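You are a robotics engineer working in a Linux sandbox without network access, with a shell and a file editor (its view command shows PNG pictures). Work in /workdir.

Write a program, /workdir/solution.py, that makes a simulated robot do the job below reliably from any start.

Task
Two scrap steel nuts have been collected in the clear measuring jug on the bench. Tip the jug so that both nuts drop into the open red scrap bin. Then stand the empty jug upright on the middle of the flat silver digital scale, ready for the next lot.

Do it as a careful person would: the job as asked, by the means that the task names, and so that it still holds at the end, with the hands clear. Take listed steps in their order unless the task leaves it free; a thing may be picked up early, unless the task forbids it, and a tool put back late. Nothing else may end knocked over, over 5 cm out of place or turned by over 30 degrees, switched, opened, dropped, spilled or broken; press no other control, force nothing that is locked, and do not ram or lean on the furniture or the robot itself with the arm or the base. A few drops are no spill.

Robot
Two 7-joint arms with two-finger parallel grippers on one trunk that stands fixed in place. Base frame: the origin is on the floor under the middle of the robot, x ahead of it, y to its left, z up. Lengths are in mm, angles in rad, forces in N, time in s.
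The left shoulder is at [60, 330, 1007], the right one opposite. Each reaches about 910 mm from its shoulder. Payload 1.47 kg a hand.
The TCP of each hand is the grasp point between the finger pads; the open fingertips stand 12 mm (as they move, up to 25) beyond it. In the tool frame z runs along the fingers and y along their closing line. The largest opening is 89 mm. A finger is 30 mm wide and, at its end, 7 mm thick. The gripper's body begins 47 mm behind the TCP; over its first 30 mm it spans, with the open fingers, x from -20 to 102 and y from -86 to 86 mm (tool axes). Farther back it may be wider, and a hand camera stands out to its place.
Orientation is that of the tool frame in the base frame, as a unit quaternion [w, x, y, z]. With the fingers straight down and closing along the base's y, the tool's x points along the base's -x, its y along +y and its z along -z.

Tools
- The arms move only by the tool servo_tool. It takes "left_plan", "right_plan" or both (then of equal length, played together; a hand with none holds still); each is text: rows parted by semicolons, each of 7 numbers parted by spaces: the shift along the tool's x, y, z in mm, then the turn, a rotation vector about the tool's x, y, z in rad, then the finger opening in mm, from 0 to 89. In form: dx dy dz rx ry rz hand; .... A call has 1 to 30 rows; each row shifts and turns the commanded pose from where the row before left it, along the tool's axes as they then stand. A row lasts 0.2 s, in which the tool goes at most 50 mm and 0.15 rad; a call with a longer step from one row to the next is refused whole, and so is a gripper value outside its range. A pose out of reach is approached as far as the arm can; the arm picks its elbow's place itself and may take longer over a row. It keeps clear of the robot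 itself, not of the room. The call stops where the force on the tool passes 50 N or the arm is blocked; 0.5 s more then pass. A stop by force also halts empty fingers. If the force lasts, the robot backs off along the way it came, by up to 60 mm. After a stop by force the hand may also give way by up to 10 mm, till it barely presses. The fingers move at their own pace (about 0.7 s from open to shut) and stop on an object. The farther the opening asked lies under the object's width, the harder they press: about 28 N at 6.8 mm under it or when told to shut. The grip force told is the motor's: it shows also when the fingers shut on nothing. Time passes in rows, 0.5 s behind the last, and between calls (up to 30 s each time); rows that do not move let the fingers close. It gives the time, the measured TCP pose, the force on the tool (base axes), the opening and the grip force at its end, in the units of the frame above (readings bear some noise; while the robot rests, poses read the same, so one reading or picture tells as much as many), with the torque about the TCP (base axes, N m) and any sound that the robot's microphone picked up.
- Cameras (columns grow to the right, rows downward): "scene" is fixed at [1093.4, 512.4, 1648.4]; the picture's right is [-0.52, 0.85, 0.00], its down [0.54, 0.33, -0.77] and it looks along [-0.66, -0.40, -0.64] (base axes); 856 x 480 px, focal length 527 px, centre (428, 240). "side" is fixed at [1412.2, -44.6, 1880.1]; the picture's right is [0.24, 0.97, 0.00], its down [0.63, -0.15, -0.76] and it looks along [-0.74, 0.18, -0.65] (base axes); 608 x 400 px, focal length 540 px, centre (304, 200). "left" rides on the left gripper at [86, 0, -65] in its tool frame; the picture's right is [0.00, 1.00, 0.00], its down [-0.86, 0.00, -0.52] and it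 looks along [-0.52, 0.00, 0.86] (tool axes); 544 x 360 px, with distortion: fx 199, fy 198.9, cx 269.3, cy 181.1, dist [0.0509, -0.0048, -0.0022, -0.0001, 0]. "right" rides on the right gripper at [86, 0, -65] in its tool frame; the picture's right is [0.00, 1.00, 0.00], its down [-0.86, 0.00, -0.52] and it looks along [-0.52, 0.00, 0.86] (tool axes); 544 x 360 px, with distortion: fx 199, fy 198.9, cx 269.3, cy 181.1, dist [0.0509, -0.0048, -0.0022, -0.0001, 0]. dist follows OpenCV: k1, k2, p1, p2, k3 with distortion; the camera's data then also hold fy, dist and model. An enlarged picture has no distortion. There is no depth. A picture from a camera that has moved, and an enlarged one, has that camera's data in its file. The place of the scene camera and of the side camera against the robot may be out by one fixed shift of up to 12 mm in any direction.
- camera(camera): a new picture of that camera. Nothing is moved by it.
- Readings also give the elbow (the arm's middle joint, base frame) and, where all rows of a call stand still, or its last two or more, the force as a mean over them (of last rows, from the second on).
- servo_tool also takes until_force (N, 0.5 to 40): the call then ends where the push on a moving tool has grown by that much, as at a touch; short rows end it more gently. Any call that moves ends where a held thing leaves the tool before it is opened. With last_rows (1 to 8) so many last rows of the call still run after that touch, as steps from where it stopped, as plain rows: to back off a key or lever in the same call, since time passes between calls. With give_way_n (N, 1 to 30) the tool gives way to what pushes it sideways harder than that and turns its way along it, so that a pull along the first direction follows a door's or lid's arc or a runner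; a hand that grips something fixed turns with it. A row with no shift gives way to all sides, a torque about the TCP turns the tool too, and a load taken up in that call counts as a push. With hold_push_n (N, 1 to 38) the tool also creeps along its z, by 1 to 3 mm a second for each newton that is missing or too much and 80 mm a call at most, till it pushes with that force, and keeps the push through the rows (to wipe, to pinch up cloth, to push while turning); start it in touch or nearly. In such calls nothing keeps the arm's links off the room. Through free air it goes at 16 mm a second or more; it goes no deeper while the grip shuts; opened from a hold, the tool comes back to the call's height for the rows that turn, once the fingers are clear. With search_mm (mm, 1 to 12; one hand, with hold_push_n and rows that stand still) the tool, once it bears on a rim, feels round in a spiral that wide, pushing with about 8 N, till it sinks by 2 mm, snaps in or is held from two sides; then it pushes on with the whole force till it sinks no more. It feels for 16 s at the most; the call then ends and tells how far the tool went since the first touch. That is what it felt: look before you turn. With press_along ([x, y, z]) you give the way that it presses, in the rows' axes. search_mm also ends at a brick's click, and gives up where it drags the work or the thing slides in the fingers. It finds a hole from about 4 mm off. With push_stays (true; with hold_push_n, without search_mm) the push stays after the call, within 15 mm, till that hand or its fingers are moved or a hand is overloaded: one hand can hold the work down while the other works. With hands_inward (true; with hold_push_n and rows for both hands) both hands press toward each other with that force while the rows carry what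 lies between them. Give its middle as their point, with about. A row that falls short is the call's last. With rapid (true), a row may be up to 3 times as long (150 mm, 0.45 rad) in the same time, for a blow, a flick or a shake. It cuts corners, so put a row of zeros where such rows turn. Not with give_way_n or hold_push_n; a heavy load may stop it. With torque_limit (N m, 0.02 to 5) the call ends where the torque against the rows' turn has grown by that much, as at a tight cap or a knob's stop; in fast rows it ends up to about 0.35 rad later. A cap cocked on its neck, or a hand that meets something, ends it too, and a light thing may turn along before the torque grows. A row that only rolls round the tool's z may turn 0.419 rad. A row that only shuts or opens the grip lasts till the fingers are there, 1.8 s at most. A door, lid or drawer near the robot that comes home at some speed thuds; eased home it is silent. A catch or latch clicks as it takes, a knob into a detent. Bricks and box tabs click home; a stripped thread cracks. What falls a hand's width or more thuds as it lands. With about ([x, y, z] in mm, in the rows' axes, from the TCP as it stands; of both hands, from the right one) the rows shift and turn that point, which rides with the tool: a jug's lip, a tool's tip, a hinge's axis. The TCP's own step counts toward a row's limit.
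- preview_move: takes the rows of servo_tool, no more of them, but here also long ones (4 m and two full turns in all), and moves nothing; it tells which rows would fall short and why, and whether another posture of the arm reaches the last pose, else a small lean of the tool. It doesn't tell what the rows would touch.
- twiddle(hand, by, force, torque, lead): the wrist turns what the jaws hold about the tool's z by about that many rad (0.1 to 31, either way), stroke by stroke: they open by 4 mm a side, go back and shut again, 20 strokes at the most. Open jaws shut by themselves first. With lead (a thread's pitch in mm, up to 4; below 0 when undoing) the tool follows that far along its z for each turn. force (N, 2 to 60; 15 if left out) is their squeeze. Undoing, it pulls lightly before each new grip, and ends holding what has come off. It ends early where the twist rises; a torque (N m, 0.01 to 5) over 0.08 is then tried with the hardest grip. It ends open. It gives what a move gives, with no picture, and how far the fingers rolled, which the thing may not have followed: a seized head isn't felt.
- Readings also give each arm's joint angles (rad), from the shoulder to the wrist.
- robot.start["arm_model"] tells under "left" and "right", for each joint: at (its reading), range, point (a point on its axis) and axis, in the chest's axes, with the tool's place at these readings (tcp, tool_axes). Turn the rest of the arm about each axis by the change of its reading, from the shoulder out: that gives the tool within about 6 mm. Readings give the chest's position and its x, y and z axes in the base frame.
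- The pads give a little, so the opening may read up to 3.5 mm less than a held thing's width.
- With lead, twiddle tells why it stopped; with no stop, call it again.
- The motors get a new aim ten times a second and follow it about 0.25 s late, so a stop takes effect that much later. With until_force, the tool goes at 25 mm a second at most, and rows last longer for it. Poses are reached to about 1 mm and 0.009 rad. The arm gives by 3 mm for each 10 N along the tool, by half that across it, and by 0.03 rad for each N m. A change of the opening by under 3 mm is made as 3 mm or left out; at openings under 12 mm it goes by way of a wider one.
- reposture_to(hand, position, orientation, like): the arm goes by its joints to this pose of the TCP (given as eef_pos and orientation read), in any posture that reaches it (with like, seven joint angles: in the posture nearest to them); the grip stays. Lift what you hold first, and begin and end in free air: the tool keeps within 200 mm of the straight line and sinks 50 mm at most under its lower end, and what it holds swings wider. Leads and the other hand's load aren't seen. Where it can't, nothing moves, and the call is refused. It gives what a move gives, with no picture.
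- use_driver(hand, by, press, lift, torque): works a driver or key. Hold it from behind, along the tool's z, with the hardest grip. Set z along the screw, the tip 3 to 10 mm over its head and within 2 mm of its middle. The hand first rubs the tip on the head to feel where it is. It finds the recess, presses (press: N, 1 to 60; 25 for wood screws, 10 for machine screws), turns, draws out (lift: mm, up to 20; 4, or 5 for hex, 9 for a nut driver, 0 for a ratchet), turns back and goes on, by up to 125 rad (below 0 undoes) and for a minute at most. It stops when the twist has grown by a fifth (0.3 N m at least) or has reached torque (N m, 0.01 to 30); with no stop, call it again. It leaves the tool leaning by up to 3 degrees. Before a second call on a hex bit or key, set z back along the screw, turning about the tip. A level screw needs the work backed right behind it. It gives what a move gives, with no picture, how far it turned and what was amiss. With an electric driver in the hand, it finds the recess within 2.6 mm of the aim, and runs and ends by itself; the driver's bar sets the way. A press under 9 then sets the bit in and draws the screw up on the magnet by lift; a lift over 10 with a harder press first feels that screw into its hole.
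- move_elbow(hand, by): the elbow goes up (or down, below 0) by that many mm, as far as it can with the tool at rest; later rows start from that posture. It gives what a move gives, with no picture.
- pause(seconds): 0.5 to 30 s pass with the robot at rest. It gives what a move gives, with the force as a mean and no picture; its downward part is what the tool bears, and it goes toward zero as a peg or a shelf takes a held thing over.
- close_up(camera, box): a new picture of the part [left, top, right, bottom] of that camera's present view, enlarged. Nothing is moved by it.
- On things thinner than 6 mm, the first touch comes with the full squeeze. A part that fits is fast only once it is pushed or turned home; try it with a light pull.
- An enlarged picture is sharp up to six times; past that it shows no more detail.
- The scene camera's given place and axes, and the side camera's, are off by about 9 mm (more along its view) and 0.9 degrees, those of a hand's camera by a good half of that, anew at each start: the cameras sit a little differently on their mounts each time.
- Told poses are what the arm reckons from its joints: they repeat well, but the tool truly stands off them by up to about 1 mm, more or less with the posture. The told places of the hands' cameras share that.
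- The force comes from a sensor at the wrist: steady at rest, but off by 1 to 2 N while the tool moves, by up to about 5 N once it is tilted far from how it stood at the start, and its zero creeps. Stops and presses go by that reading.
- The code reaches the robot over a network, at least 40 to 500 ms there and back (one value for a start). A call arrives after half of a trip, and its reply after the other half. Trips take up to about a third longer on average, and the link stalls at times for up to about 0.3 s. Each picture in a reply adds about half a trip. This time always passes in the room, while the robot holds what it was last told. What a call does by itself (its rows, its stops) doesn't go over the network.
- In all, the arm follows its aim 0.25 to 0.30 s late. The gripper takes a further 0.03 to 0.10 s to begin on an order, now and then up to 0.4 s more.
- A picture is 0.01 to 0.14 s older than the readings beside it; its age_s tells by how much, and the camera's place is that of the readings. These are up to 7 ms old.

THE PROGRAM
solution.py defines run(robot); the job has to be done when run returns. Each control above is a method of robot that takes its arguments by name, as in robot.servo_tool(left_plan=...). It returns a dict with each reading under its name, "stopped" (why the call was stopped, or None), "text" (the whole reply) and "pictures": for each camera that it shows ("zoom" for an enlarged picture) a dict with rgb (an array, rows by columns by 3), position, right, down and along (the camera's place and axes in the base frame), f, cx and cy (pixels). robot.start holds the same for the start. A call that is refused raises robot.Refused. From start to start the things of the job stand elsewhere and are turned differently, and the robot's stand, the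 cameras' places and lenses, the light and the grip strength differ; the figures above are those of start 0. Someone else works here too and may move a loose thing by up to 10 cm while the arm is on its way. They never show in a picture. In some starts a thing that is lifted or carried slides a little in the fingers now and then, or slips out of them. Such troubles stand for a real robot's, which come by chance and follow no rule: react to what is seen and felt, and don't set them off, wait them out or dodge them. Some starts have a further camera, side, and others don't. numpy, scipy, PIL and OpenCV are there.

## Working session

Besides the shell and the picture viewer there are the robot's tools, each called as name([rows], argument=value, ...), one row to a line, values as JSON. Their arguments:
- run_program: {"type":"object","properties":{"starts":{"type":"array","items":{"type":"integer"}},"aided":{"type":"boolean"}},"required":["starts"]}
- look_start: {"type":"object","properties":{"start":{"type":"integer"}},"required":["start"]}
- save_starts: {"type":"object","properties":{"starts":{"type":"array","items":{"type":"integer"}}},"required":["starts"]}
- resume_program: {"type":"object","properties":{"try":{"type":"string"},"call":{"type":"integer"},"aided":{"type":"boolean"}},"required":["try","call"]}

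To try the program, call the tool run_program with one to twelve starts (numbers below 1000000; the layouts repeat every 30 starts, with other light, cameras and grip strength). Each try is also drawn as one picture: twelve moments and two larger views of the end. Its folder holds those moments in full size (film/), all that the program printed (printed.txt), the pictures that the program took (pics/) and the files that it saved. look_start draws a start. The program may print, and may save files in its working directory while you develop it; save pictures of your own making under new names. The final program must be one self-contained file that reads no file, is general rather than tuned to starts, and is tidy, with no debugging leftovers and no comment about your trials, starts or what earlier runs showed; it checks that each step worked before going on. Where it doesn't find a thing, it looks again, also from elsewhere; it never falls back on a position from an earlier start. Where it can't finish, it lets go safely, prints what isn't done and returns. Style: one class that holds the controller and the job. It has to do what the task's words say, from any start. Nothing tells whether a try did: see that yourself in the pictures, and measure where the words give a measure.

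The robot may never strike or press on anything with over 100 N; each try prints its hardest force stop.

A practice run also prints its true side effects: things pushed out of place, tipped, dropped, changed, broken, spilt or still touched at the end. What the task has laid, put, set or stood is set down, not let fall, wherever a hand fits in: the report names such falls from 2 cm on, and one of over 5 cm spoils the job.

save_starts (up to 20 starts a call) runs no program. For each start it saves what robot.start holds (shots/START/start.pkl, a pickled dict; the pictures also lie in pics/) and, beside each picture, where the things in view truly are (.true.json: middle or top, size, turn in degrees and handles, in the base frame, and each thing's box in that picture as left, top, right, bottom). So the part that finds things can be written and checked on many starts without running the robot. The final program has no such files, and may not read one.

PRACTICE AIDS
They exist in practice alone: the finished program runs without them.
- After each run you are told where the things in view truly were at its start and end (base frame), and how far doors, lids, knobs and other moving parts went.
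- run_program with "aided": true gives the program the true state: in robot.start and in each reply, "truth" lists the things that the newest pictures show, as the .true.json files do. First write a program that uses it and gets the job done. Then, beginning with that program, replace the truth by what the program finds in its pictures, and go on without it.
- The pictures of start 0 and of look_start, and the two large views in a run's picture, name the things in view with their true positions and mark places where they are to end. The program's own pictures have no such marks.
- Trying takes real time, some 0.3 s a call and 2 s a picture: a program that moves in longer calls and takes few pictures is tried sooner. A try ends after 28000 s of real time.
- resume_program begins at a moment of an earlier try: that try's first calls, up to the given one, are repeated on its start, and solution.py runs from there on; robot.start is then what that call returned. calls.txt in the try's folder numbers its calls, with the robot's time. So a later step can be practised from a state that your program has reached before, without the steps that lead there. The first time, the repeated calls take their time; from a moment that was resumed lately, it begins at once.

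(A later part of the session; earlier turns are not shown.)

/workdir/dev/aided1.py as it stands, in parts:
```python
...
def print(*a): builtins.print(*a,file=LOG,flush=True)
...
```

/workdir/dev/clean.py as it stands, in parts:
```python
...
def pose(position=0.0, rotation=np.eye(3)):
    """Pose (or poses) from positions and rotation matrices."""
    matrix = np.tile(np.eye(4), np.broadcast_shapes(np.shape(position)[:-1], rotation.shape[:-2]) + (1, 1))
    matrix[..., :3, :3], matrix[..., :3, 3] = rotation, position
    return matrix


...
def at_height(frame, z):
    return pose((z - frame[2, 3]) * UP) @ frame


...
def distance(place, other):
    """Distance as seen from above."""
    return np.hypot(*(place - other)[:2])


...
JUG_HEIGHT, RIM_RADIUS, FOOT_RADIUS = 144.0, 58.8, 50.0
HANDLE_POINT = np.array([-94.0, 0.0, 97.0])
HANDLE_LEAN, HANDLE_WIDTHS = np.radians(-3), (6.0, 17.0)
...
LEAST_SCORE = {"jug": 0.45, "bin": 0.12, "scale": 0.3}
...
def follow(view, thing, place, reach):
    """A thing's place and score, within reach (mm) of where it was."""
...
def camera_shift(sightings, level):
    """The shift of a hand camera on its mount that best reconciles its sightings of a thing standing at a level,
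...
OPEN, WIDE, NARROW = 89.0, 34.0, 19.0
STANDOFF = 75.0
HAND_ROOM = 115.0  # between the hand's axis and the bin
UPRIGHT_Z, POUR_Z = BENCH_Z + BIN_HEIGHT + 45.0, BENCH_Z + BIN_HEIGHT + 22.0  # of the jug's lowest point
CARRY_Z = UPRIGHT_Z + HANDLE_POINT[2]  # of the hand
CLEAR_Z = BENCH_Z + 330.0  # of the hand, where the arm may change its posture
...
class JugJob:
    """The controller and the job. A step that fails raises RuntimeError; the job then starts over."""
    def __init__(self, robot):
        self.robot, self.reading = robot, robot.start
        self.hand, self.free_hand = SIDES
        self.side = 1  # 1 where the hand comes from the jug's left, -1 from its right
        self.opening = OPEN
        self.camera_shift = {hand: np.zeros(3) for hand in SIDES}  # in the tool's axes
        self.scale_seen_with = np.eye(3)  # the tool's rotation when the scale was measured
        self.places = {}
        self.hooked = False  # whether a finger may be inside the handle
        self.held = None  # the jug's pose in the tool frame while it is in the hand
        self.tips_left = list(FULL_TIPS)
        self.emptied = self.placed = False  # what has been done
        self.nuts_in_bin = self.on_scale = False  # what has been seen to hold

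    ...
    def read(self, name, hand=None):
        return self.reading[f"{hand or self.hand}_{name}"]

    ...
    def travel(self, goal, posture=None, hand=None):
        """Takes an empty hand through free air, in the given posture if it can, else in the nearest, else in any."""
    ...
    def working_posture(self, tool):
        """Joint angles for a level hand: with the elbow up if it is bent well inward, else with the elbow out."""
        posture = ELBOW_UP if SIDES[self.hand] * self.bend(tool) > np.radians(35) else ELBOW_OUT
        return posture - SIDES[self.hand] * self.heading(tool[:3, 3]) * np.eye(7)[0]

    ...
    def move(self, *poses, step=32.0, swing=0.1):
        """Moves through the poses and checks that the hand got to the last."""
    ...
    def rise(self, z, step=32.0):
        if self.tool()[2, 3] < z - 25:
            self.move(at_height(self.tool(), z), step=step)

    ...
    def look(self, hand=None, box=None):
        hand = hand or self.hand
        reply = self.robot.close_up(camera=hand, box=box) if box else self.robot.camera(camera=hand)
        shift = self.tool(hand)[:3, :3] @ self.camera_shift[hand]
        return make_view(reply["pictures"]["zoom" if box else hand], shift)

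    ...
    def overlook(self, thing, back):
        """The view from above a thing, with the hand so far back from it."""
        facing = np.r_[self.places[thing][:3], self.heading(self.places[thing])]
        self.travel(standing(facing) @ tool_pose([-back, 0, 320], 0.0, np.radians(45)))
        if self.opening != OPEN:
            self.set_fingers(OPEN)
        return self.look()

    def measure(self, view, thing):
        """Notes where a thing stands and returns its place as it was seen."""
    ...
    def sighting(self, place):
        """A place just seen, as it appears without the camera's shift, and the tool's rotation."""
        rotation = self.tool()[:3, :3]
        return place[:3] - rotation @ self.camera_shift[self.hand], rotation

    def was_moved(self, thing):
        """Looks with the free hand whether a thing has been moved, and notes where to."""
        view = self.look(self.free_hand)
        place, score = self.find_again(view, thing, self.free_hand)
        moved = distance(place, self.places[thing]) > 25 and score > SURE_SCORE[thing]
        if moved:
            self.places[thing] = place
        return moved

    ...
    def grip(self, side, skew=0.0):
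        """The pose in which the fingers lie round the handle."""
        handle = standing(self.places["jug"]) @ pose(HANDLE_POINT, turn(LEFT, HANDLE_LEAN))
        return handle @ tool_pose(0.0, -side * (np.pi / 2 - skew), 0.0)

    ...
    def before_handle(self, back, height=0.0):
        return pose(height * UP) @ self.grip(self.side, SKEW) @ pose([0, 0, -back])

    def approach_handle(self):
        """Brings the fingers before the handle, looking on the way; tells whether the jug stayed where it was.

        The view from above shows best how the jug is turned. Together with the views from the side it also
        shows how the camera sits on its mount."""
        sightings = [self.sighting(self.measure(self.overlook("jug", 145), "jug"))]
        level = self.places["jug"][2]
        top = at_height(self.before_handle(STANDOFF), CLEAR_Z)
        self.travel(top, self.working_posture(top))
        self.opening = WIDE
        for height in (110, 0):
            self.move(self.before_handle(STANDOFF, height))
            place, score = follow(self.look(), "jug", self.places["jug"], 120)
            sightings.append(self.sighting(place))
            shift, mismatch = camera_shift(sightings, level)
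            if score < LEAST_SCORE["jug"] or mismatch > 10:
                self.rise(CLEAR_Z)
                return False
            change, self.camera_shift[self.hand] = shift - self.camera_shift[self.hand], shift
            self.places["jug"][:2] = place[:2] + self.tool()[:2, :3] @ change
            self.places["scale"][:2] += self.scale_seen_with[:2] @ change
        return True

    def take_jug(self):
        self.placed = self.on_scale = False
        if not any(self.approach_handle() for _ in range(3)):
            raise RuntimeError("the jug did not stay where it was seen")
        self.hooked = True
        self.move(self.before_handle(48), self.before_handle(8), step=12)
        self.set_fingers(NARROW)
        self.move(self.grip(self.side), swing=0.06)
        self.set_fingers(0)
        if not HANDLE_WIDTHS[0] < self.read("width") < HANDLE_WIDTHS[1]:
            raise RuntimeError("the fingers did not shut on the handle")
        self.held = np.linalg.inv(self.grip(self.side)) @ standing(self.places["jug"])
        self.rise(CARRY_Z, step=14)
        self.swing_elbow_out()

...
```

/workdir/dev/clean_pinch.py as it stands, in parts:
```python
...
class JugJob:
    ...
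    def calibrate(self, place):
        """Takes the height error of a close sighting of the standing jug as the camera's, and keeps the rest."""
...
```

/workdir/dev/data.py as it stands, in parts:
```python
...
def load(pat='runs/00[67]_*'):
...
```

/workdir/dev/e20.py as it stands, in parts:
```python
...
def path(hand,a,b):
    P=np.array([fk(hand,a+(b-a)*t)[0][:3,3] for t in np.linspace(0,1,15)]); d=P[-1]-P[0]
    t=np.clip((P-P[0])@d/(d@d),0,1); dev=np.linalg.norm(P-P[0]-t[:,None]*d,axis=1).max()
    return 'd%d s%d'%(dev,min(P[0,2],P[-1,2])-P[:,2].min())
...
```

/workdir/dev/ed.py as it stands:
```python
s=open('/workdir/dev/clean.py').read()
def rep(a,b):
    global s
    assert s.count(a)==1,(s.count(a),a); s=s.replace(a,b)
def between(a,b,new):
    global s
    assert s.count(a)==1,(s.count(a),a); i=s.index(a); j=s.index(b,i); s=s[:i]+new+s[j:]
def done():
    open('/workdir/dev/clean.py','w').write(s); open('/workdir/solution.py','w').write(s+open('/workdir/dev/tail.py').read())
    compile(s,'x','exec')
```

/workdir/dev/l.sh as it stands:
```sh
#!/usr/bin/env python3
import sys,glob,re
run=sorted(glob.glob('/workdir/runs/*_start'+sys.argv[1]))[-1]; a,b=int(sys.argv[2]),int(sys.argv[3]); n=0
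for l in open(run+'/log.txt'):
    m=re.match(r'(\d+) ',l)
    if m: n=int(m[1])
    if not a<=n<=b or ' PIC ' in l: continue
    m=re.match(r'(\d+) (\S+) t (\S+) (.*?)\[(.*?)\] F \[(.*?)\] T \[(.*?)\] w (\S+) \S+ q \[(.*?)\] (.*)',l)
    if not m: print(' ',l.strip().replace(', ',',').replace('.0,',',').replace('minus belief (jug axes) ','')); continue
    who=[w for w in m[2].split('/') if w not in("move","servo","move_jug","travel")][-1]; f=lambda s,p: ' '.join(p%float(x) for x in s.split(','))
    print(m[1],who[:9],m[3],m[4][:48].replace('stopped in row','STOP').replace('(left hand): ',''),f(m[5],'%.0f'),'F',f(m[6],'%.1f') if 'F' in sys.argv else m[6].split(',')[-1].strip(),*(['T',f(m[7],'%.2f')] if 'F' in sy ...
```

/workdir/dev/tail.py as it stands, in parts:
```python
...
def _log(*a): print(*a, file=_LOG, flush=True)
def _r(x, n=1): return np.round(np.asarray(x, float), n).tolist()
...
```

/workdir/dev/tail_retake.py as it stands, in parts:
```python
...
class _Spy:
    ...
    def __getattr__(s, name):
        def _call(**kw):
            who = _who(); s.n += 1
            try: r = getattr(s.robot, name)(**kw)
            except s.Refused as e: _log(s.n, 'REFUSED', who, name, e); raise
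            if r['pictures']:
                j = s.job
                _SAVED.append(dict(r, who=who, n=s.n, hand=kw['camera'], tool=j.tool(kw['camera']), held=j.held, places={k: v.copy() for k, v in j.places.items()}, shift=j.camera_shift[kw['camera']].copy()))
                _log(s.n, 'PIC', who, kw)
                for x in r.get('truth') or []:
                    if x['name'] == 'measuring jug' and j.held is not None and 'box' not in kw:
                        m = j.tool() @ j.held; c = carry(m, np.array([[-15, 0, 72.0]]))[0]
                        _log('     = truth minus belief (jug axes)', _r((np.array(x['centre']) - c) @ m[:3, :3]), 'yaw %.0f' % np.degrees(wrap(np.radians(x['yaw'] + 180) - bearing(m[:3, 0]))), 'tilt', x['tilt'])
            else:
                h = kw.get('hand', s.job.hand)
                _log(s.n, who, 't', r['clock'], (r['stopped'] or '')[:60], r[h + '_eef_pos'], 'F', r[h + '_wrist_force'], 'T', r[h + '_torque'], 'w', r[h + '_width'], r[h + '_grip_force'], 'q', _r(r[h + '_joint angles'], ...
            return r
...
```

```bash
cd /workdir/dev && cat e19.py; python3 e19.py 123 135 125; ./l.sh 123 48 82 F | cut -c1-150
```

```text
import pickle,sys,glob
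for s in sys.argv[1:]:
    L=pickle.load(open(sorted(glob.glob('/workdir/runs/*_start'+s))[-1]+'/saved.pkl','rb')); prev=None; print(s,end=': ')
    for r in L:
        for t in r.get('truth') or []:
            if t['name']=='measuring jug' and r['held'] is None:
                c=(tuple(round(x) for x in t['centre'][:2]),round(t['yaw']))
                if c!=prev: print(r['n'],c,end=' | ')
                prev=c
    print()
123: 2 ((635, 421), 180) | 49 ((654, -2), -128) | 76 ((669, -4), -138) | 103 ((655, -6), -132) | 
135: 2 ((685, 452), 180) | 49 ((707, 30), -123) | 76 ((717, 32), -119) | 103 ((711, 32), -125) | 
125: 2 ((635, 173), 180) | 46 ((652, -252), -146) | 73 ((650, -249), -149) | 
48 set_finge 101.1   530 76 1188 F 0.1 0.2 0.3 T 0.03 0.04 0.00 w 88.8 q 0.1 -0.3 0.3 2.1 0.2 0.6 -0.1 e321,1298 
  = follow scale [658.3,7.8,868.0] 0 sc 0.82
  = follow scale [658.3,6.8,868.0] -0 sc 0.84
  = follow jug [667.5,4.3,862.0] 52 sc 0.63
  = follow jug [660.8,7.8,870.5] 50 sc 0.68
52 overlook 104.5   534 75 1188 F 0.1 -0.3 -0.1 T 0.05 0.00 0.04 w 88.8 q 0.1 -0.3 0.3 2.1 0.2 0.6 -0.1 e319,1299 
  = follow jug [665.6,6.2,866.0] 55 sc 0.61
  = follow jug [657.6,10.4,877.5] 55 sc 0.69
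55 approach_ 109.3   537 -44 1180 F 0.1 -0.2 0.3 T 0.04 0.04 0.04 w 88.8 q -0.2 0.9 1.7 2.0 0.6 -1.5 -1.4 e321,1186 
56 approach_ 111.4   538 -42 1075 F 0.4 -0.1 -0.2 T 0.02 -0.04 0.02 w 34.1 q -0.1 1.1 1.4 2.1 0.4 -1.6 -1.3 e309,1141 
  = follow jug [664.7,7.5,868.5] 55 sc 0.68
  = camera_shift [-0.4,-6.8,6.5] mis 7.8
58 approach_ 113.6   552 -44 964 F 0.5 0.1 -0.4 T 0.01 -0.05 -0.02 w 34.1 q -0.0 1.3 1.2 2.1 0.1 -1.6 -1.1 e289,1075 
  = follow jug [677.8,9.3,869.5] 54 sc 0.77
  = camera_shift [-0.9,-9.1,4.9] mis 9.2
60 take_jug 116.3   616 -62 965 F 0.2 -0.3 -0.2 T 0.00 -0.04 0.06 w 34.1 q 0.0 1.3 1.2 1.9 0.1 -1.4 -1.1 e280,1067 
61 set_finge 118.1   616 -62 964 F -0.5 0.0 -0.3 T 0.00 -0.04 0.04 w 19.2 q 0.0 1.3 1.2 1.9 0.1 -1.4 -1.1 e280,1067 
62 take_jug 119.6   622 -66 965 F 0.1 -0.1 -0.2 T 0.02 -0.02 0.01 w 19.2 q -0.2 1.2 1.1 2.0 -0.1 -1.2 -1.1 e333,1081 
63 set_finge 120.6   622 -66 965 F 0.3 0.4 0.0 T -0.02 0.04 -0.03 w 9.6 q -0.2 1.2 1.1 2.0 -0.1 -1.2 -1.1 e333,1081 
64 rise 123.3   623 -67 1117 F 0.1 0.1 -1.8 T -0.11 0.05 -0.01 w 9.6 q -0.3 0.9 1.4 2.0 0.3 -1.0 -1.1 e347,1176 
65 swing_elb 124.6   623 -67 1117 F 0.4 -0.2 -1.6 T -0.08 0.09 0.01 w 9.6 q -0.3 1.3 1.7 2.0 0.3 -1.1 -1.6 e360,1091 
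66 carry_ove 125.4   610 -64 1117 F 0.4 -0.1 -1.7 T -0.09 0.06 0.01 w 9.6 q -0.3 1.3 1.7 2.0 0.3 -1.0 -1.6 e377,1092 
  = truth [2.9,-5.5,-0.8] yaw 3 tilt 5
  = follow scale [654.6,14.6,868.0] -0 sc 0.83
  = follow scale [654.6,13.6,868.0] -0 sc 0.80
69 set_down 133.0   610 -63 985 F 0.0 0.0 -1.7 T -0.08 0.06 0.02 w 9.6 q -0.3 1.6 1.5 2.1 -0.1 -1.1 -1.6 e379,1003 
70 set_down 134.8 STOP 6 the force on the t 611 -63 970 F 0.0 -0.1 -1.0 T -0.03 0.06 0.02 w 9.6 q -0.3 1.6 1.5 2.1 -0.1 -1.1 -1.6 e378,992 
71 set_finge 136.1   611 -63 970 F 0.1 0.0 -0.2 T 0.00 -0.04 0.01 w 18.9 q -0.3 1.6 1.5 2.1 -0.1 -1.1 -1.6 e378,992 
72 back_away 138.3   552 -17 970 F 0.2 -0.2 -0.1 T 0.02 -0.02 0.02 w 18.9 q -0.5 1.6 1.4 2.4 -0.1 -1.2 -1.6 e423,996 
73 rise 140.3   552 -17 1180 F 0.4 0.3 -0.6 T -0.02 -0.07 -0.04 w 18.9 q -0.5 1.2 1.9 2.2 0.5 -1.1 -1.7 e421,1133 
74 overlook 142.6   539 77 1189 F 0.1 -0.1 0.6 T 0.06 0.08 0.01 w 18.9 q -0.5 0.7 1.9 1.4 1.9 -1.3 -2.4 e365,1242 
75 set_finge 143.9   539 77 1188 F 0.2 -0.2 0.5 T 0.07 0.07 0.02 w 88.8 q -0.5 0.7 1.9 1.4 1.9 -1.3 -2.4 e363,1240 
  = follow scale [667.6,11.6,868.0] -0 sc 0.76
  = follow scale [668.6,10.6,868.0] -1 sc 0.53
  = follow jug [688.1,6.6,863.5] 44 sc 0.50
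  = follow jug [693.6,3.3,855.5] 43 sc 0.68
79 overlook 147.5   559 73 1188 F 0.1 0.0 0.3 T 0.04 0.03 0.03 w 88.8 q -0.4 0.7 1.8 1.3 1.9 -1.3 -2.5 e347,1235 
  = follow jug [692.2,5,858.0] 44 sc 0.53
  = follow jug [686.9,7,865.0] 42 sc 0.68
82 approach_ 151.7   553 -13 1180 F 0.4 0.0 0.1 T 0.04 0.00 -0.02 w 88.8 q -0.6 1.0 1.8 2.2 0.5 -1.1 -1.4 e411,1184 
```

```bash
cd /workdir/dev && for r in ../runs/02[24]_*; do echo ${r: -8}; grep -E "truth|camera_shift|END" $r/log.txt | sed 's/truth minus belief (jug axes)//; s/camera_shift/cs/; s/END.*shift/END/' | tr -s ' ' | tr '\n' ' ' | cut -c1-600; echo; done
```

```text
start118
 = cs [-5.2, 1.5, 5.1] mis 1.8  = cs [-5.1, 2.3, 5.0] mis 2.5  = [3.1, -2.6, 1.4] yaw 0 tilt 0  = [2.9, -2.9, -2.1] yaw -2 tilt 1  = [3.2, -3.2, -1.2] yaw -2 tilt 6 END [-5.1, 2.3, 5.0] 

start125
 = cs [-0.7, -5.0, -16.0] mis 3.3  = cs [-0.1, -5.0, -15.6] mis 3.6  = [1.8, -0.4, 1.1] yaw -4 tilt 1  = [2.5, -0.3, 1.8] yaw -4 tilt 1  = [2.1, -0.3, 0.8] yaw -3 tilt 0 END [-0.1, -5.0, -15.6] 

_start17
 = cs [4.1, 2.6, 3.7] mis 1.7  = cs [4.0, 2.5, 3.4] mis 1.9  = [2.0, -3.0, 0.7] yaw -1 tilt 1  = [0.5, -2.0, 1.9] yaw -1 tilt 0  = [1.0, -2.0, 1.6] yaw -2 tilt 1 END [4.0, 2.5, 3.4] 

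start123
 = cs [-1.3, -2.3, -4.4] mis 1.1  = cs [-1.3, -2.3, -4.5] mis 1.2  = [2.1, -2.9, 0.0] yaw -0 tilt 1  = [2.2, -3.5, 1.1] yaw 0 tilt 1  = [3.0, -3.1, 1.2] yaw 0 tilt 1  = cs [-0.4, -6.8, 6.5] mis 7.8  = cs [-0.9, -9.1, 4.9] mis 9.2  = [2.9, -5.5, -0.8] yaw 3 tilt 5  = cs [-0.9, 2.4, -0.2] mis 2.8  = cs [-0.7, 3.5, -0.3] mis 3.9  = [1.9, -2.7, -1.6] yaw -4 tilt 4 END [-0.7, 3.5, -0.3] 

start125
 = cs [4.6, 0.5, -11.9] mis 2.9  = cs [3.1, -0.9, -13.1] mis 5.2  = [2.3, -1.5, 1.9] yaw -1 tilt 1  = [1.2, -3.0, -2.0] yaw -3 tilt 2  = [1.5, -7.4, -1.3] yaw -3 tilt 1  = cs [3.8, -1.4, -5.3] mis 7.9  = cs [2.6, -1.6, -7.5] mis 9.3  = [2.6, -1.6, 0.5] yaw -4 tilt 1 END [2.6, -1.6, -7.5] 

start126
 = cs [-4.1, 1.3, 13.4] mis 2.4  = cs [-4.1, 2.0, 13.4] mis 2.8  = [1.8, 4.5, 0.7] yaw -1 tilt 1  = [1.8, 4.3, 1.3] yaw -1 tilt 0  = [2.2, 4.0, 1.1] yaw -1 tilt 1  = cs [-3.1, 8.9, 5.3] mis 4.9  = cs [-3.8, 11.2, 5.5] mis 6.4  = [2.2, 12.7, 0.8] yaw 0 tilt 1 END [-3.8, 11.2, 5.5] 

start130
 = cs [-3.3, -1.6, 0.2] mis 1.5  = cs [-3.3, -1.8, 0.3] mis 1.6  = [2.4, -4.0, -0.2] yaw -1 tilt 1  = [2.6, -5.7, -1.4] yaw -2 tilt 1  = [2.5, -13.2, -1.8] yaw -2 tilt 5  = cs [-2.1, -1.0, 2.5] mis 2.5  = cs [-2.3, -1.3, 2.1] mis 2.9  = [2.4, -2.7, 1.4] yaw 0 tilt 1 END [-2.3, -1.3, 2.1] 

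start135
 = cs [7.0, 0.6, -3.7] mis 2.6  = cs [7.6, -0.4, -3.2] mis 3.6  = [2.1, -4.4, 0.8] yaw 1 tilt 1  = [1.7, -3.5, 1.1] yaw 1 tilt 1  = [1.7, -3.2, 2.0] yaw 1 tilt 1  = cs [8.4, -6.9, 5.3] mis 7.6  = cs [8.7, -9.1, 4.3] mis 9.6  = [1.3, -5.8, 1.0] yaw 5 tilt 1  = cs [7.5, -3.7, -0.1] mis 3.7  = cs [7.5, -3.5, -0.1] mis 3.8  = [2.0, -3.1, 2.7] yaw -1 tilt 1 END [7.5, -3.5, -0.1] 

start137
 = cs [0.3, -0.6, 0.2] mis 0.3  = cs [0.4, 0.9, 0.3] mis 2.5  = [2.8, -2.3, 0.2] yaw 1 tilt 1  = [2.6, -3.7, -2.2] yaw 3 tilt 2  = [2.4, -5.0, -3.1] yaw 2 tilt 3  = cs [0.0, -3.4, 3.6] mis 3.5  = cs [-0.5, -4.6, 2.9] mis 4.6  = [2.0, 1.1, -0.8] yaw -4 tilt 2 END [-0.5, -4.6, 2.9] 
```

```bash
cd /workdir/dev && python3 e19.py 130 126 137; ./l.sh 130 24 52 F | cut -c1-150
```

```text
130: 2 ((635, 435), 180) | 49 ((653, 11), -127) | 76 ((655, 13), -127) | 
126: 2 ((487, 129), -135) | 46 ((786, -134), 148) | 73 ((788, -137), 144) | 
137: 2 ((727, 200), 180) | 46 ((745, -221), -136) | 72 ((742, -216), -139) | 
24 set_finge 47.5   552 442 947 F 0.4 0.5 0.0 T -0.05 0.09 0.02 w 18.7 q -1.2 0.8 0.6 1.8 0.9 1.6 -2.4 e540,1187 
25 take_jug 49.2   555 435 947 F 0.1 0.5 0.1 T -0.06 0.04 0.06 w 18.7 q -1.1 0.9 0.6 1.5 0.8 1.8 -2.3 e549,1145 
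26 set_finge 50.3   556 435 947 F 1.0 0.1 -0.3 T -0.09 0.21 -0.02 w 9.7 q -1.1 0.9 0.6 1.5 0.8 1.8 -2.3 e548,1146 
27 rise 53.6   555 435 1117 F 0.7 0.4 -2.9 T -0.12 0.28 0.00 w 9.7 q -1.2 0.7 0.7 1.4 0.9 1.9 -2.0 e517,1205 
28 swing_elb 55.3   556 436 1117 F 1.1 0.2 -2.7 T -0.09 0.28 -0.06 w 9.7 q -1.5 1.3 1.6 1.5 0.2 1.6 -1.6 e608,1081 
  = truth [2.4,-4,-0.2] yaw -1 tilt 1
  = follow bin [716.4,229.2,850.0] 171 sc 0.33
  = follow bin [715.4,225.2,850.0] 171 sc 0.33
31 empty_jug 61.3   622 69 1117 F 0.1 0.3 -2.8 T -0.26 0.19 0.06 w 9.7 q -0.7 1.4 1.8 2.3 0.3 -1.0 -1.7 e485,1074 
  = truth [2.6,-5.7,-1.4] yaw -2 tilt 1
  = follow bin [716.4,228.2,850.0] 171 sc 0.26
  = follow bin [715.4,225.2,850.0] 171 sc 0.24
34 weigh 64.8   622 69 1117 F 0.3 0.2 -2.8 T -0.26 0.19 0.07 w 9.7 q -0.7 1.4 1.8 2.3 0.3 -1.0 -1.7 e485,1074 
35 tip 69.4   688 168 1162 F 0.2 0.0 -2.8 T 0.00 0.02 0.11 w 9.7 q -0.7 1.8 2.3 2.0 0.8 -1.0 -1.1 e478,983 
36 tip 74.1   738 240 1161 F 0.1 0.3 -2.2 T -0.02 -0.01 0.07 w 9.7 q -0.7 1.8 2.4 1.7 1.1 -0.9 -0.9 e492,987 thud
37 tip 79.8   623 70 1116 F -0.2 0.7 -1.9 T -0.19 0.17 0.05 w 9.9 q -0.8 1.3 1.8 2.3 0.3 -1.0 -1.6 e485,1087 
38 weigh 81.5   623 70 1116 F 0.1 0.5 -1.9 T -0.19 0.18 0.05 w 9.9 q -0.8 1.3 1.8 2.3 0.3 -1.0 -1.6 e486,1089 
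39 carry_ove 83.0   600 -51 1117 F 0.6 0.4 -1.7 T -0.18 0.19 0.05 w 9.9 q -0.4 1.3 1.7 2.1 0.3 -1.1 -1.6 e386,1098 
  = truth [2.5,-13.2,-1.8] yaw -2 tilt 5
  = follow scale [652.9,15.6,868.0] -1 sc 0.84
  = follow scale [654.9,14.6,868.0] -1 sc 0.65
42 set_down 91.0   600 -52 984 F 0.6 0.0 -2.1 T -0.20 0.16 0.05 w 9.7 q -0.4 1.6 1.5 2.1 -0.1 -1.1 -1.5 e388,1003 
43 set_down 92.8 STOP 6 the force on the t 600 -52 970 F 0.9 0.3 -1.2 T -0.16 0.07 0.02 w 9.7 q -0.4 1.6 1.4 2.1 -0.1 -1.1 -1.5 e388,998 
44 set_finge 93.9   599 -52 970 F 0.0 -0.1 -0.1 T -0.06 0.08 0.11 w 18.7 q -0.4 1.6 1.4 2.1 -0.1 -1.1 -1.5 e388,998 
45 back_away 96.2   540 -6 969 F 0.3 0.5 -0.6 T -0.11 0.05 0.04 w 18.7 q -0.5 1.6 1.4 2.4 -0.1 -1.3 -1.5 e430,1001 
46 rise 98.3   541 -7 1181 F 0.3 0.0 -0.6 T -0.10 0.05 0.07 w 19.1 q -0.6 1.2 1.9 2.3 0.5 -1.1 -1.6 e431,1137 
47 overlook 100.8   528 90 1188 F -0.4 0.5 -0.4 T -0.09 -0.01 0.02 w 18.7 q -0.6 0.7 1.9 1.5 2.0 -1.3 -2.4 e379,1247 
48 set_finge 102.3   528 89 1188 F -0.2 0.2 -0.4 T -0.07 0.01 0.04 w 88.9 q -0.6 0.7 1.9 1.5 2.0 -1.3 -2.4 e378,1246 
  = follow scale [656.9,24.6,868.0] 0 sc 0.84
  = follow scale [656.9,23.6,868.0] -1 sc 0.84
  = follow jug [664.2,21.3,862.5] 54 sc 0.57
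  = follow jug [655.4,25.8,875.5] 57 sc 0.66
52 overlook 106.4   529 90 1188 F -0.3 0.1 -0.3 T -0.05 -0.01 0.06 w 88.9 q -0.6 0.7 1.9 1.5 2.0 -1.3 -2.4 e377,1246 
```

```bash
cd /workdir/dev && python3 - <<'E'
exec(open('/workdir/dev/ed.py').read())
between('    def approach_handle','    def take_jug','''    def approach_handle(self):
        """Brings the fingers before the handle, looking on the way; tells whether the jug stayed where it was."""
        sightings = [self.sighting(self.measure(self.overlook("jug", 145), "jug"))]
        top = at_height(self.before_handle(STANDOFF), CLEAR_Z)
        self.travel(top, self.working_posture(top))
        self.opening = WIDE
        for height in (110, 0):
            self.move(self.before_handle(STANDOFF, height))
            place, score = follow(self.look(), "jug", self.places["jug"], 120)
            sightings.append(self.sighting(place))
            near = score > LEAST_SCORE["jug"] and distance(place, self.places["jug"]) < 25
            if not (near and (self.calibrated or self.calibrate(sightings))):
                self.rise(CLEAR_Z)
                return False
        self.calibrated = True
        return True

''')
rep('''    def was_moved(self''','''    def calibrate(self, sightings):
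        """Works out how the camera sits on its mount from sightings of the jug from above and from the side,
        and corrects the places of the jug and the scale; tells whether the sightings agree."""
        shift, mismatch = camera_shift(sightings, self.places["jug"][2])
        if mismatch > 10:
            return False
        place, rotation = sightings[-1]
        self.places["jug"][:2] = (place + rotation @ shift)[:2]
        self.places["scale"][:2] += self.scale_seen_with[:2] @ (shift - self.camera_shift[self.hand])
        self.camera_shift[self.hand] = shift
        return True

    def was_moved(self''')
rep('''        self.scale_seen_with = np.eye(3)''','''        self.calibrated = False
        self.scale_seen_with = np.eye(3)''')
rep('''        self.places = {}
        for lookout''','''        self.places, self.calibrated = {}, False
        for lookout''')
rep('HANDLE_POINT = np.array([-94.0, 0.0, 97.0])','HANDLE_POINT = np.array([-95.5, 0.0, 97.0])')
rep('''STANDOFF = 75.0
''','''STANDOFF = 75.0
CREEP = 3.0  # the shutting fingers take the handle along by this much
''')
rep('''self.held = np.linalg.inv(self.grip(self.side)) @ standing''','''self.held = pose([0, 0, CREEP]) @ np.linalg.inv(self.grip(self.side)) @ standing''')
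done()
E
grep -h "follow jug" -A1 ../runs/02[34]_*/log.txt | head -0
python3 - <<'E'
# how far does the first side view lie from the overlook's place before calibration?
import glob,re,pickle,numpy as np
for run in sorted(glob.glob('/workdir/runs/02[234]_*')):
    L=pickle.load(open(run+'/saved.pkl','rb')); P={r['n']:r for r in L}
    out=[];who='';n=0
    for l in open(run+'/log.txt'):
        m=re.match(r'(\d+) PIC (\S+)',l)
        if m: who=m[2];n=int(m[1])
        m=re.match(r'\s+= follow jug \[(.*?)\] (\S+) sc',l)
        if m and who.endswith('approach_handle/look'):
            p=np.array(eval(m[1])); out.append('%.0f'%np.hypot(*(p[:2]-P[n]['places']['jug'][:2])))
    print(run[-8:],*out,end=' | ')
E
```

```text
start118 4 2 | start125 11 1 | _start17 7 1 | start129 4 5 | start130 4 1 2 | start131 5 1 | start132 5 2 | start133 7 1 | start134 4 0 | start135 8 4 | start136 4 1 | start137 1 1 3 1 | start138 3 4 | start139 9 1 | start140 4 1 | start123 6 0 3 2 7 2 | start125 13 5 5 1 | start126 14 2 1 3 | start130 5 1 3 0 | start135 8 3 5 3 4 2 | start137 1 4 2 2 | 
```

```bash
cd /workdir/dev && python3 - <<'E'
exec(open('/workdir/dev/ed.py').read())
rep('''            near = score > LEAST_SCORE["jug"] and distance(place, self.places["jug"]) < 25
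            if not (near and (self.calibrated or self.calibrate(sightings))):
''','''            near = distance(place, self.places["jug"]) < 15
            if score < LEAST_SCORE["jug"] or not (near if self.calibrated else self.calibrate(sightings)):
''')
done()
t=open('/workdir/dev/tail.py').read()
open('/workdir/dev/tail_moved.py','w').write(t+'''
# pretend that things were moved: the beliefs are put off after they were formed
_rng = None
def _off(size):
    a = _rng.uniform(-np.pi, np.pi); return np.r_[size * np.cos(a), size * np.sin(a), 0, _rng.uniform(-.3, .3)]
_sur, _sig = JugJob.survey, JugJob.sighting
def _survey(self):
    global _rng
    _sur(self); _rng = np.random.default_rng(int(self.places['bin'][0]))
    if not getattr(self, '_s', 0):
        self._s = 1
        for k in ('bin', 'scale', 'jug'): self.places[k] = self.places[k] + _off(95); _log('     = put off', k, _r(self.places[k]))
JugJob.survey = _survey
''')
E
cat clean.py tail_moved.py > ../solution.py
```

```text
(no output)
```

run_program(starts=[129,131,133,135,126,125], aided=true)

```text
start 129: the program ran to its end; ended at 104 s after 55 calls; force stops 0; side effects: none; picture: runs/025_start129/film.png
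truly, at the start (base frame, mm): measuring jug middle [635.0, 288.0, 922.0], turned 180.0 degrees; scrap bin middle [636.0, 90.0, 912.0], turned 72.0 degrees; M16 nut middle [630.0, 288.0, 860.0], turned -90.0 degrees; M16 nut middle [670.0, 288.0, 860.0], turned -90.0 degrees; kitchen scale pan top [658.0, -122.0, 868.0], turned -90.0 degrees; kitchen scale tare button middle [554.0, -177.0, 869.0], slid to -0.0 (shut 0.0, open 2.0)
truly, at the end (base frame, mm): measuring jug middle [642.0, -139.0, 940.0], turned -131.0 degrees; scrap bin middle [636.0, 90.0, 912.0], turned 72.0 degrees; M16 nut middle [684.0, 132.0, 860.0], turned 172.0 degrees; M16 nut middle [533.0, 97.0, 866.0], turned 74.0 degrees; kitchen scale pan top [658.0, -122.0, 868.0], turned -90.0 degrees; kitchen scale middle [640.0, -122.0, 859.0], turned -90.0 degrees; kitchen scale tare button middle [554.0, -177.0, 869.0], slid to -0.0 (shut 0.0, open 2.0); left bench drawer middle [697.0, 117.0, 734.0], slid to 0.0 (shut 0.0, open 400.0)
truly, parts that move: kitchen scale tare button slides from 0 (shut) to 2 (open) mm: -0 at the start, -0 to -0 on the way, -0 at the end; left bench drawer slides from 0 (shut) to 400 (open) mm: 0 at the start, 0 to 0 on the way, 0 at the end; right bench drawer slides from 0 (shut) to 400 (open) mm: 0 at the start, 0 to 0 on the way, 0 at the end
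Both nuts lie in the bin.
The jug stands on the scale.

start 131: the program ran to its end; ended at 124 s after 55 calls; force stops 0; side effects: none; picture: runs/025_start131/film.png
truly, at the start (base frame, mm): measuring jug middle [635.0, 293.0, 922.0], turned 180.0 degrees; scrap bin middle [672.0, 115.0, 912.0], turned 77.0 degrees; M16 nut middle [630.0, 293.0, 860.0], turned -90.0 degrees; M16 nut middle [670.0, 293.0, 860.0], turned -90.0 degrees; kitchen scale pan top [658.0, -117.0, 868.0], turned -90.0 degrees; kitchen scale tare button middle [554.0, -172.0, 869.0], slid to -0.0 (shut 0.0, open 2.0)
truly, at the end (base frame, mm): measuring jug middle [656.0, -131.0, 940.0], turned -137.0 degrees; scrap bin middle [672.0, 116.0, 912.0], turned 77.0 degrees; M16 nut middle [615.0, 161.0, 860.0], turned 54.0 degrees; M16 nut middle [676.0, 171.0, 860.0], turned 35.0 degrees; kitchen scale pan top [658.0, -117.0, 868.0], turned -90.0 degrees; kitchen scale middle [640.0, -117.0, 859.0], turned -90.0 degrees; kitchen scale tare button middle [554.0, -172.0, 869.0], slid to -0.0 (shut 0.0, open 2.0); left bench drawer middle [697.0, 117.0, 734.0], slid to 0.0 (shut 0.0, open 400.0); small bronze bush middle [820.0, -147.0, 871.0], turned -90.0 degrees
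truly, parts that move: kitchen scale tare button slides from 0 (shut) to 2 (open) mm: -0 at the start, -0 to -0 on the way, -0 at the end; left bench drawer slides from 0 (shut) to 400 (open) mm: 0 at the start, 0 to 0 on the way, 0 at the end
Both nuts lie in the bin.
The jug stands on the scale.

start 133: the program ran to its end; ended at 153 s after 84 calls; force stops 0; side effects: none; picture: runs/025_start133/film.png
truly, at the start (base frame, mm): measuring jug middle [635.0, 349.0, 922.0], turned 180.0 degrees; scrap bin middle [605.0, 149.0, 912.0], turned 91.0 degrees; M16 nut middle [630.0, 349.0, 860.0], turned -90.0 degrees; M16 nut middle [670.0, 349.0, 860.0], turned -90.0 degrees; kitchen scale pan top [658.0, -61.0, 868.0], turned -90.0 degrees; kitchen scale tare button middle [554.0, -116.0, 869.0], slid to -0.0 (shut 0.0, open 2.0)
truly, at the end (base frame, mm): measuring jug middle [648.0, -73.0, 940.0], turned -129.0 degrees; scrap bin middle [605.0, 149.0, 912.0], turned 91.0 degrees; M16 nut middle [560.0, 145.0, 860.0], turned 53.0 degrees; M16 nut middle [621.0, 201.0, 860.0], turned -17.0 degrees; kitchen scale pan top [658.0, -61.0, 868.0], turned -90.0 degrees; kitchen scale middle [640.0, -61.0, 859.0], turned -90.0 degrees; kitchen scale tare button middle [554.0, -116.0, 869.0], slid to -0.0 (shut 0.0, open 2.0)
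truly, parts that move: kitchen scale tare button slides from 0 (shut) to 2 (open) mm: -0 at the start, -0 to -0 on the way, -0 at the end; left bench drawer slides from 0 (shut) to 400 (open) mm: 0 at the start, 0 to 0 on the way, 0 at the end
Trouble: the jug stands 12 mm off the middle of the scale
Both nuts lie in the bin.
The jug stands on the scale.

start 135: the program ran to its end; ended at 269 s after 126 calls; force stops 0; side effects: none; picture: runs/025_start135/film.png
truly, at the start (base frame, mm): measuring jug middle [685.0, 452.0, 922.0], turned 180.0 degrees; scrap bin middle [750.0, 242.0, 912.0], turned -90.0 degrees; M16 nut middle [680.0, 452.0, 860.0], turned -90.0 degrees; M16 nut middle [720.0, 452.0, 860.0], turned -90.0 degrees; kitchen scale pan top [708.0, 42.0, 868.0], turned -90.0 degrees; kitchen scale tare button middle [604.0, -13.0, 869.0], slid to -0.0 (shut 0.0, open 2.0); kitchen scale middle [690.0, 42.0, 859.0], turned -90.0 degrees
truly, at the end (base frame, mm): measuring jug middle [700.0, 31.0, 940.0], turned -128.0 degrees; scrap bin middle [751.0, 242.0, 912.0], turned -90.0 degrees; M16 nut middle [846.0, 277.0, 860.0], turned 110.0 degrees; M16 nut middle [799.0, 293.0, 866.0], turned -37.0 degrees; kitchen scale pan top [708.0, 42.0, 868.0], turned -90.0 degrees; kitchen scale middle [690.0, 42.0, 859.0], turned -90.0 degrees; kitchen scale tare button middle [604.0, -13.0, 869.0], slid to -0.0 (shut 0.0, open 2.0); small bronze bush middle [870.0, 12.0, 871.0], turned -90.0 degrees; small bronze bush middle [920.0, 12.0, 871.0], turned -70.0 degrees; left bench drawer middle [747.0, 167.0, 734.0], slid to 0.0 (shut 0.0, open 400.0)
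truly, parts that move: kitchen scale tare button slides from 0 (shut) to 2 (open) mm: -0 at the start, -0 to -0 on the way, -0 at the end; left bench drawer slides from 0 (shut) to 400 (open) mm: 0 at the start, 0 to 0 on the way, 0 at the end
Trouble: the nuts are not both in the bin
Trouble: the arm could not reach its goal
Not done: the nuts were not both seen in the bin.
The jug stands on the scale.

start 126: the program ran to its end; ended at 139 s after 81 calls; force stops 0; side effects: none; picture: runs/025_start126/film.png
truly, at the start (base frame, mm): measuring jug middle [487.0, 129.0, 922.0], turned -135.0 degrees; scrap bin middle [704.0, 99.0, 912.0], turned -49.0 degrees; M16 nut middle [483.0, 125.0, 860.0], turned -45.0 degrees; M16 nut middle [511.0, 153.0, 860.0], turned -45.0 degrees; kitchen scale pan top [793.0, -145.0, 868.0], turned -45.0 degrees
truly, at the end (base frame, mm): measuring jug middle [783.0, -140.0, 940.0], turned 153.0 degrees; scrap bin middle [705.0, 99.0, 912.0], turned -49.0 degrees; M16 nut middle [681.0, 39.0, 860.0], turned 128.0 degrees; M16 nut middle [735.0, 117.0, 860.0], turned -34.0 degrees; kitchen scale pan top [793.0, -145.0, 868.0], turned -45.0 degrees; kitchen scale middle [780.0, -158.0, 859.0], turned -45.0 degrees; small bronze bush middle [928.0, -52.0, 871.0], turned -45.0 degrees; small bronze bush middle [964.0, -16.0, 871.0], turned -25.0 degrees
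truly, parts that move: kitchen scale tare button slides from 0 (shut) to 2 (open) mm: -0 at the start, -0 to -0 on the way, -0 at the end; left bench drawer slides from 0 (shut) to 400 (open) mm: 0 at the start, 0 to 0 on the way, 0 at the end
Trouble: the jug stands 14 mm off the middle of the scale
Both nuts lie in the bin.
The jug stands on the scale.

start 125: the program ran to its end; ended at 113 s after 54 calls; force stops 0; side effects: none; picture: runs/025_start125/film.png
truly, at the start (base frame, mm): measuring jug middle [635.0, 173.0, 922.0], turned 180.0 degrees; scrap bin middle [722.0, -13.0, 912.0], turned 74.0 degrees; M16 nut middle [630.0, 173.0, 860.0], turned -90.0 degrees; M16 nut middle [670.0, 173.0, 860.0], turned -90.0 degrees; kitchen scale pan top [658.0, -237.0, 868.0], turned -90.0 degrees; kitchen scale tare button middle [554.0, -292.0, 869.0], slid to -0.0 (shut 0.0, open 2.0)
truly, at the end (base frame, mm): measuring jug middle [653.0, -242.0, 940.0], turned -142.0 degrees; scrap bin middle [723.0, -13.0, 912.0], turned 74.0 degrees; M16 nut middle [677.0, -19.0, 860.0], turned -137.0 degrees; M16 nut middle [791.0, 31.0, 866.0], turned 164.0 degrees; kitchen scale pan top [658.0, -237.0, 868.0], turned -90.0 degrees; kitchen scale middle [640.0, -237.0, 859.0], turned -90.0 degrees; small bronze bush middle [820.0, -267.0, 871.0], turned -90.0 degrees; kitchen scale tare button middle [554.0, -292.0, 869.0], slid to -0.0 (shut 0.0, open 2.0); left bench drawer middle [697.0, 117.0, 734.0], slid to 0.0 (shut 0.0, open 400.0); small bronze bush middle [870.0, -267.0, 871.0], turned -70.0 degrees
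truly, parts that move: kitchen scale tare button slides from 0 (shut) to 2 (open) mm: -0 at the start, -0 to -0 on the way, -0 at the end; left bench drawer slides from 0 (shut) to 400 (open) mm: 0 at the start, 0 to 0 on the way, 0 at the end; right bench drawer slides from 0 (shut) to 400 (open) mm: 0 at the start, 0 to 0 on the way, 0 at the end
Both nuts lie in the bin.
The jug stands on the scale.
```

```bash
cd /workdir/dev && ./l.sh 135 50 126 | cut -c1-120 | grep -v "follow\|truth\|camera_sh"; python3 - <<'E'
import pickle,sys
sys.path.insert(0,'/workdir/dev')
from clean import *
L=pickle.load(open('/workdir/runs/025_start135/saved.pkl','rb'))
ims=[]
for r in L:
    if r['who'].startswith('check_nuts'):
        p=list(r['pictures'].values())[0]; ims.append(p['rgb']); print(r['n'],p['rgb'].shape,r['places']['bin'])
cv2.imwrite('/workdir/dev/t.png',np.hstack([cv2.resize(i,(680,450)) for i in ims[:2]])[...,::-1])
E
```

```text
50 overlook 109.4   582 102 1189 F 0.0 w 18.9 q -0.4 0.8 1.8 1.2 1.8 -1.4 -2.5 e354,1220 
51 set_finge 111.0   582 102 1188 F -0.1 w 88.8 q -0.4 0.8 1.8 1.2 1.8 -1.4 -2.5 e354,1218 
55 overlook 118.7   712 252 1170 F 0.1 w 88.8 q 0.6 0.1 -0.5 1.7 0.1 0.6 -0.1 e310,1294 
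  = count_nuts 1
58 overlook 123.3   583 102 1188 F -0.1 w 88.8 q 0.6 -0.2 -0.2 2.0 -0.1 0.6 0.0 e343,1304 
  61 REFUSED take_jug/approach_handle/travel reposture_to it found no way there; nothing moved
62 approach_ 129.9   597 -20 1181 F 0.1 w 88.8 q -1.2 -1.0 1.4 2.2 -0.3 -0.6 1.2 e81,1168 
63 approach_ 132.3   597 -20 1074 F 0.0 w 33.6 q -1.3 -1.3 1.6 2.3 -0.0 -0.7 1.2 e44,1089 
65 approach_ 135.4   597 -19 964 F 0.1 w 33.6 q -1.4 -1.6 1.7 2.3 0.2 -0.8 1.3 e33,996 
67 take_jug 138.8   662 -37 965 F 0.5 w 33.6 q -1.6 -1.6 1.7 2.0 0.2 -0.7 1.3 e35,994 
68 set_finge 140.1   661 -38 966 F -0.1 w 18.4 q -1.5 -1.6 1.7 2.0 0.2 -0.7 1.3 e35,994 
69 take_jug 142.8   669 -40 965 F -0.2 w 18.4 q -1.8 -1.6 1.7 1.9 0.1 -1.1 1.4 e52,1000 
70 set_finge 144.0   669 -39 964 F 0.0 w 9.7 q -1.8 -1.6 1.7 1.9 0.1 -1.1 1.4 e52,1000 
71 rise 147.1   669 -40 1117 F -1.6 w 9.7 q -1.7 -1.2 1.5 1.9 -0.3 -1.0 1.5 e66,1104 
74 empty_jug 151.2   663 79 1118 F -1.3 w 9.7 q -1.9 -1.2 1.5 2.0 -0.3 -1.3 1.4 e88,1112 
77 weigh 155.6   664 80 1117 F -1.5 w 9.7 q -1.9 -1.2 1.5 2.0 -0.3 -1.3 1.4 e88,1112 
78 tip 160.4   728 180 1164 F -1.7 w 9.2 q -2.4 -0.7 2.0 1.7 -0.7 -1.2 2.6 e225,1211 
79 tip 164.3   775 255 1162 F -1.3 w 9.2 q -3.1 -0.7 2.7 1.4 -1.0 -1.0 3.1 e334,1210 
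80 carry_ove 169.6   667 -39 1118 F -1.3 w 9.7 q -1.8 -0.8 1.9 1.9 -0.2 -0.9 0.9 e116,1189 
81 set_down 176.5   668 -38 985 F -1.4 w 9.7 q -1.9 -1.1 2.1 1.9 0.0 -1.1 0.9 e79,1105 
82 set_down 178.8 STOP 7 the force on the t 668 -38 964 F -0.4 w 9.2 q -1.9 -1.2 2.1 1.9 0.1 -1.1 0.9 e76,1090 
83 set_finge 180.0   668 -38 964 F 0.1 w 18.4 q -1.9 -1.2 2.1 1.9 0.1 -1.1 0.9 e76,1090 
84 back_away 182.5   603 0 965 F 0.2 w 18.4 q -1.8 -1.1 2.0 2.2 0.1 -1.3 0.8 e68,1112 
85 rise 184.7   604 1 1179 F 0.4 w 18.4 q -1.5 -0.6 1.6 2.2 -0.4 -0.9 0.8 e156,1246 
86 overlook 187.5   586 99 1188 F 0.3 w 18.4 q -0.2 -0.2 0.6 2.0 0.3 0.6 -0.2 e297,1302 
87 set_finge 189.1   586 100 1188 F 0.3 w 88.8 q -0.2 -0.2 0.6 2.0 0.3 0.6 -0.2 e297,1302 
90 approach_ 194.6   598 -13 1180 F 0.2 w 88.8 q -0.3 0.9 1.6 2.0 0.5 -1.3 -1.4 e348,1181 
91 approach_ 196.3   598 -14 1074 F 0.2 w 34.5 q -0.2 1.1 1.4 2.1 0.3 -1.4 -1.3 e339,1131 
93 approach_ 199.2   598 -13 964 F 0.3 w 34.5 q -0.1 1.3 1.2 2.1 0.1 -1.5 -1.2 e325,1067 
95 take_jug 202.6   662 -36 964 F 0.6 w 34.5 q -0.1 1.3 1.2 1.8 0.0 -1.3 -1.2 e305,1055 
96 set_finge 203.9   661 -36 965 F 0.3 w 19.1 q -0.1 1.3 1.2 1.8 0.0 -1.3 -1.2 e304,1057 
97 take_jug 205.7   669 -38 965 F 0.1 w 19.1 q -0.3 1.3 1.2 1.9 -0.1 -1.0 -1.1 e359,1065 
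98 set_finge 207.0   669 -38 965 F 0.0 w 9.7 q -0.3 1.3 1.2 1.9 -0.2 -1.0 -1.1 e359,1065 
99 rise 210.1   669 -38 1118 F -1.6 w 9.7 q -0.3 0.9 1.4 1.9 0.2 -0.9 -1.1 e364,1168 
100 swing_elb 211.7   669 -38 1117 F -1.4 w 9.7 q -0.3 1.3 1.7 1.9 0.3 -1.0 -1.7 e379,1088 
103 empty_jug 216.0   663 79 1116 F -1.3 w 9.7 q -0.7 1.4 1.8 2.2 0.3 -0.9 -1.7 e481,1081 
106 weigh 220.2   663 80 1117 F -1.7 w 9.7 q -0.7 1.4 1.8 2.2 0.3 -0.9 -1.7 e480,1082 
107 tip 224.9   728 180 1163 F -1.6 w 9.7 q -0.7 1.7 2.2 1.8 0.8 -0.9 -1.0 e482,1004 
108 tip 229.9   798 289 1148 F -1.8 w 9.2 q -0.6 1.7 2.4 1.3 1.3 -0.8 -1.0 e476,1012 
109 tip 236.2   663 80 1117 F -1.6 w 9.7 q -0.7 1.3 1.8 2.2 0.3 -0.9 -1.7 e480,1084 
110 weigh 238.0   663 80 1117 F -1.5 w 9.7 q -0.7 1.3 1.8 2.2 0.3 -0.9 -1.7 e480,1084 
111 carry_ove 239.9   653 -38 1117 F -1.5 w 9.7 q -0.4 1.3 1.7 1.9 0.3 -1.0 -1.7 e382,1088 
114 set_down 248.7   654 -38 985 F -1.6 w 9.7 q -0.4 1.6 1.5 2.0 -0.1 -1.1 -1.6 e384,998 
115 set_down 251.0 STOP 7 the force on the t 653 -38 964 F -0.2 w 9.7 q -0.4 1.6 1.5 2.0 -0.1 -1.1 -1.6 e382,985 
116 set_finge 252.3   653 -38 964 F -0.1 w 18.9 q -0.4 1.6 1.5 2.0 -0.1 -1.1 -1.6 e382,985 
117 back_away 254.8   591 4 964 F -0.1 w 18.9 q -0.5 1.6 1.4 2.3 -0.1 -1.2 -1.6 e429,989 
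118 rise 257.0   591 6 1180 F -0.5 w 18.9 q -0.6 1.2 1.9 2.1 0.5 -1.1 -1.7 e427,1132 
119 overlook 260.4   577 99 1188 F -0.2 w 18.9 q 0.1 -0.2 0.3 2.0 0.1 0.6 -0.1 e316,1304 
120 set_finge 261.8   578 99 1188 F -0.1 w 88.3 q 0.1 -0.2 0.3 2.0 0.1 0.6 -0.1 e315,1303 
124 overlook 266.8   710 246 1170 F 0.6 w 88.8 q -0.1 0.1 0.2 1.7 -0.0 0.6 0.0 e324,1295 
  = count_nuts 1
  END {'bin': [753.83,239.2,850,3.14],'scale': [710.6,37.91,868,-0.0],'jug': [709.29,40.66,868,0.94]} shift [7.9,1.7,-2.
56 (360, 544, 3) [756.82571448 245.20345687 850.           3.14550003]
57 (358, 544, 3) [756.82571448 245.20345687 850.           3.14550003]
125 (360, 544, 3) [753.82571448 239.20345687 850.           3.13675003]
126 (358, 544, 3) [753.82571448 239.20345687 850.           3.13675003]
```

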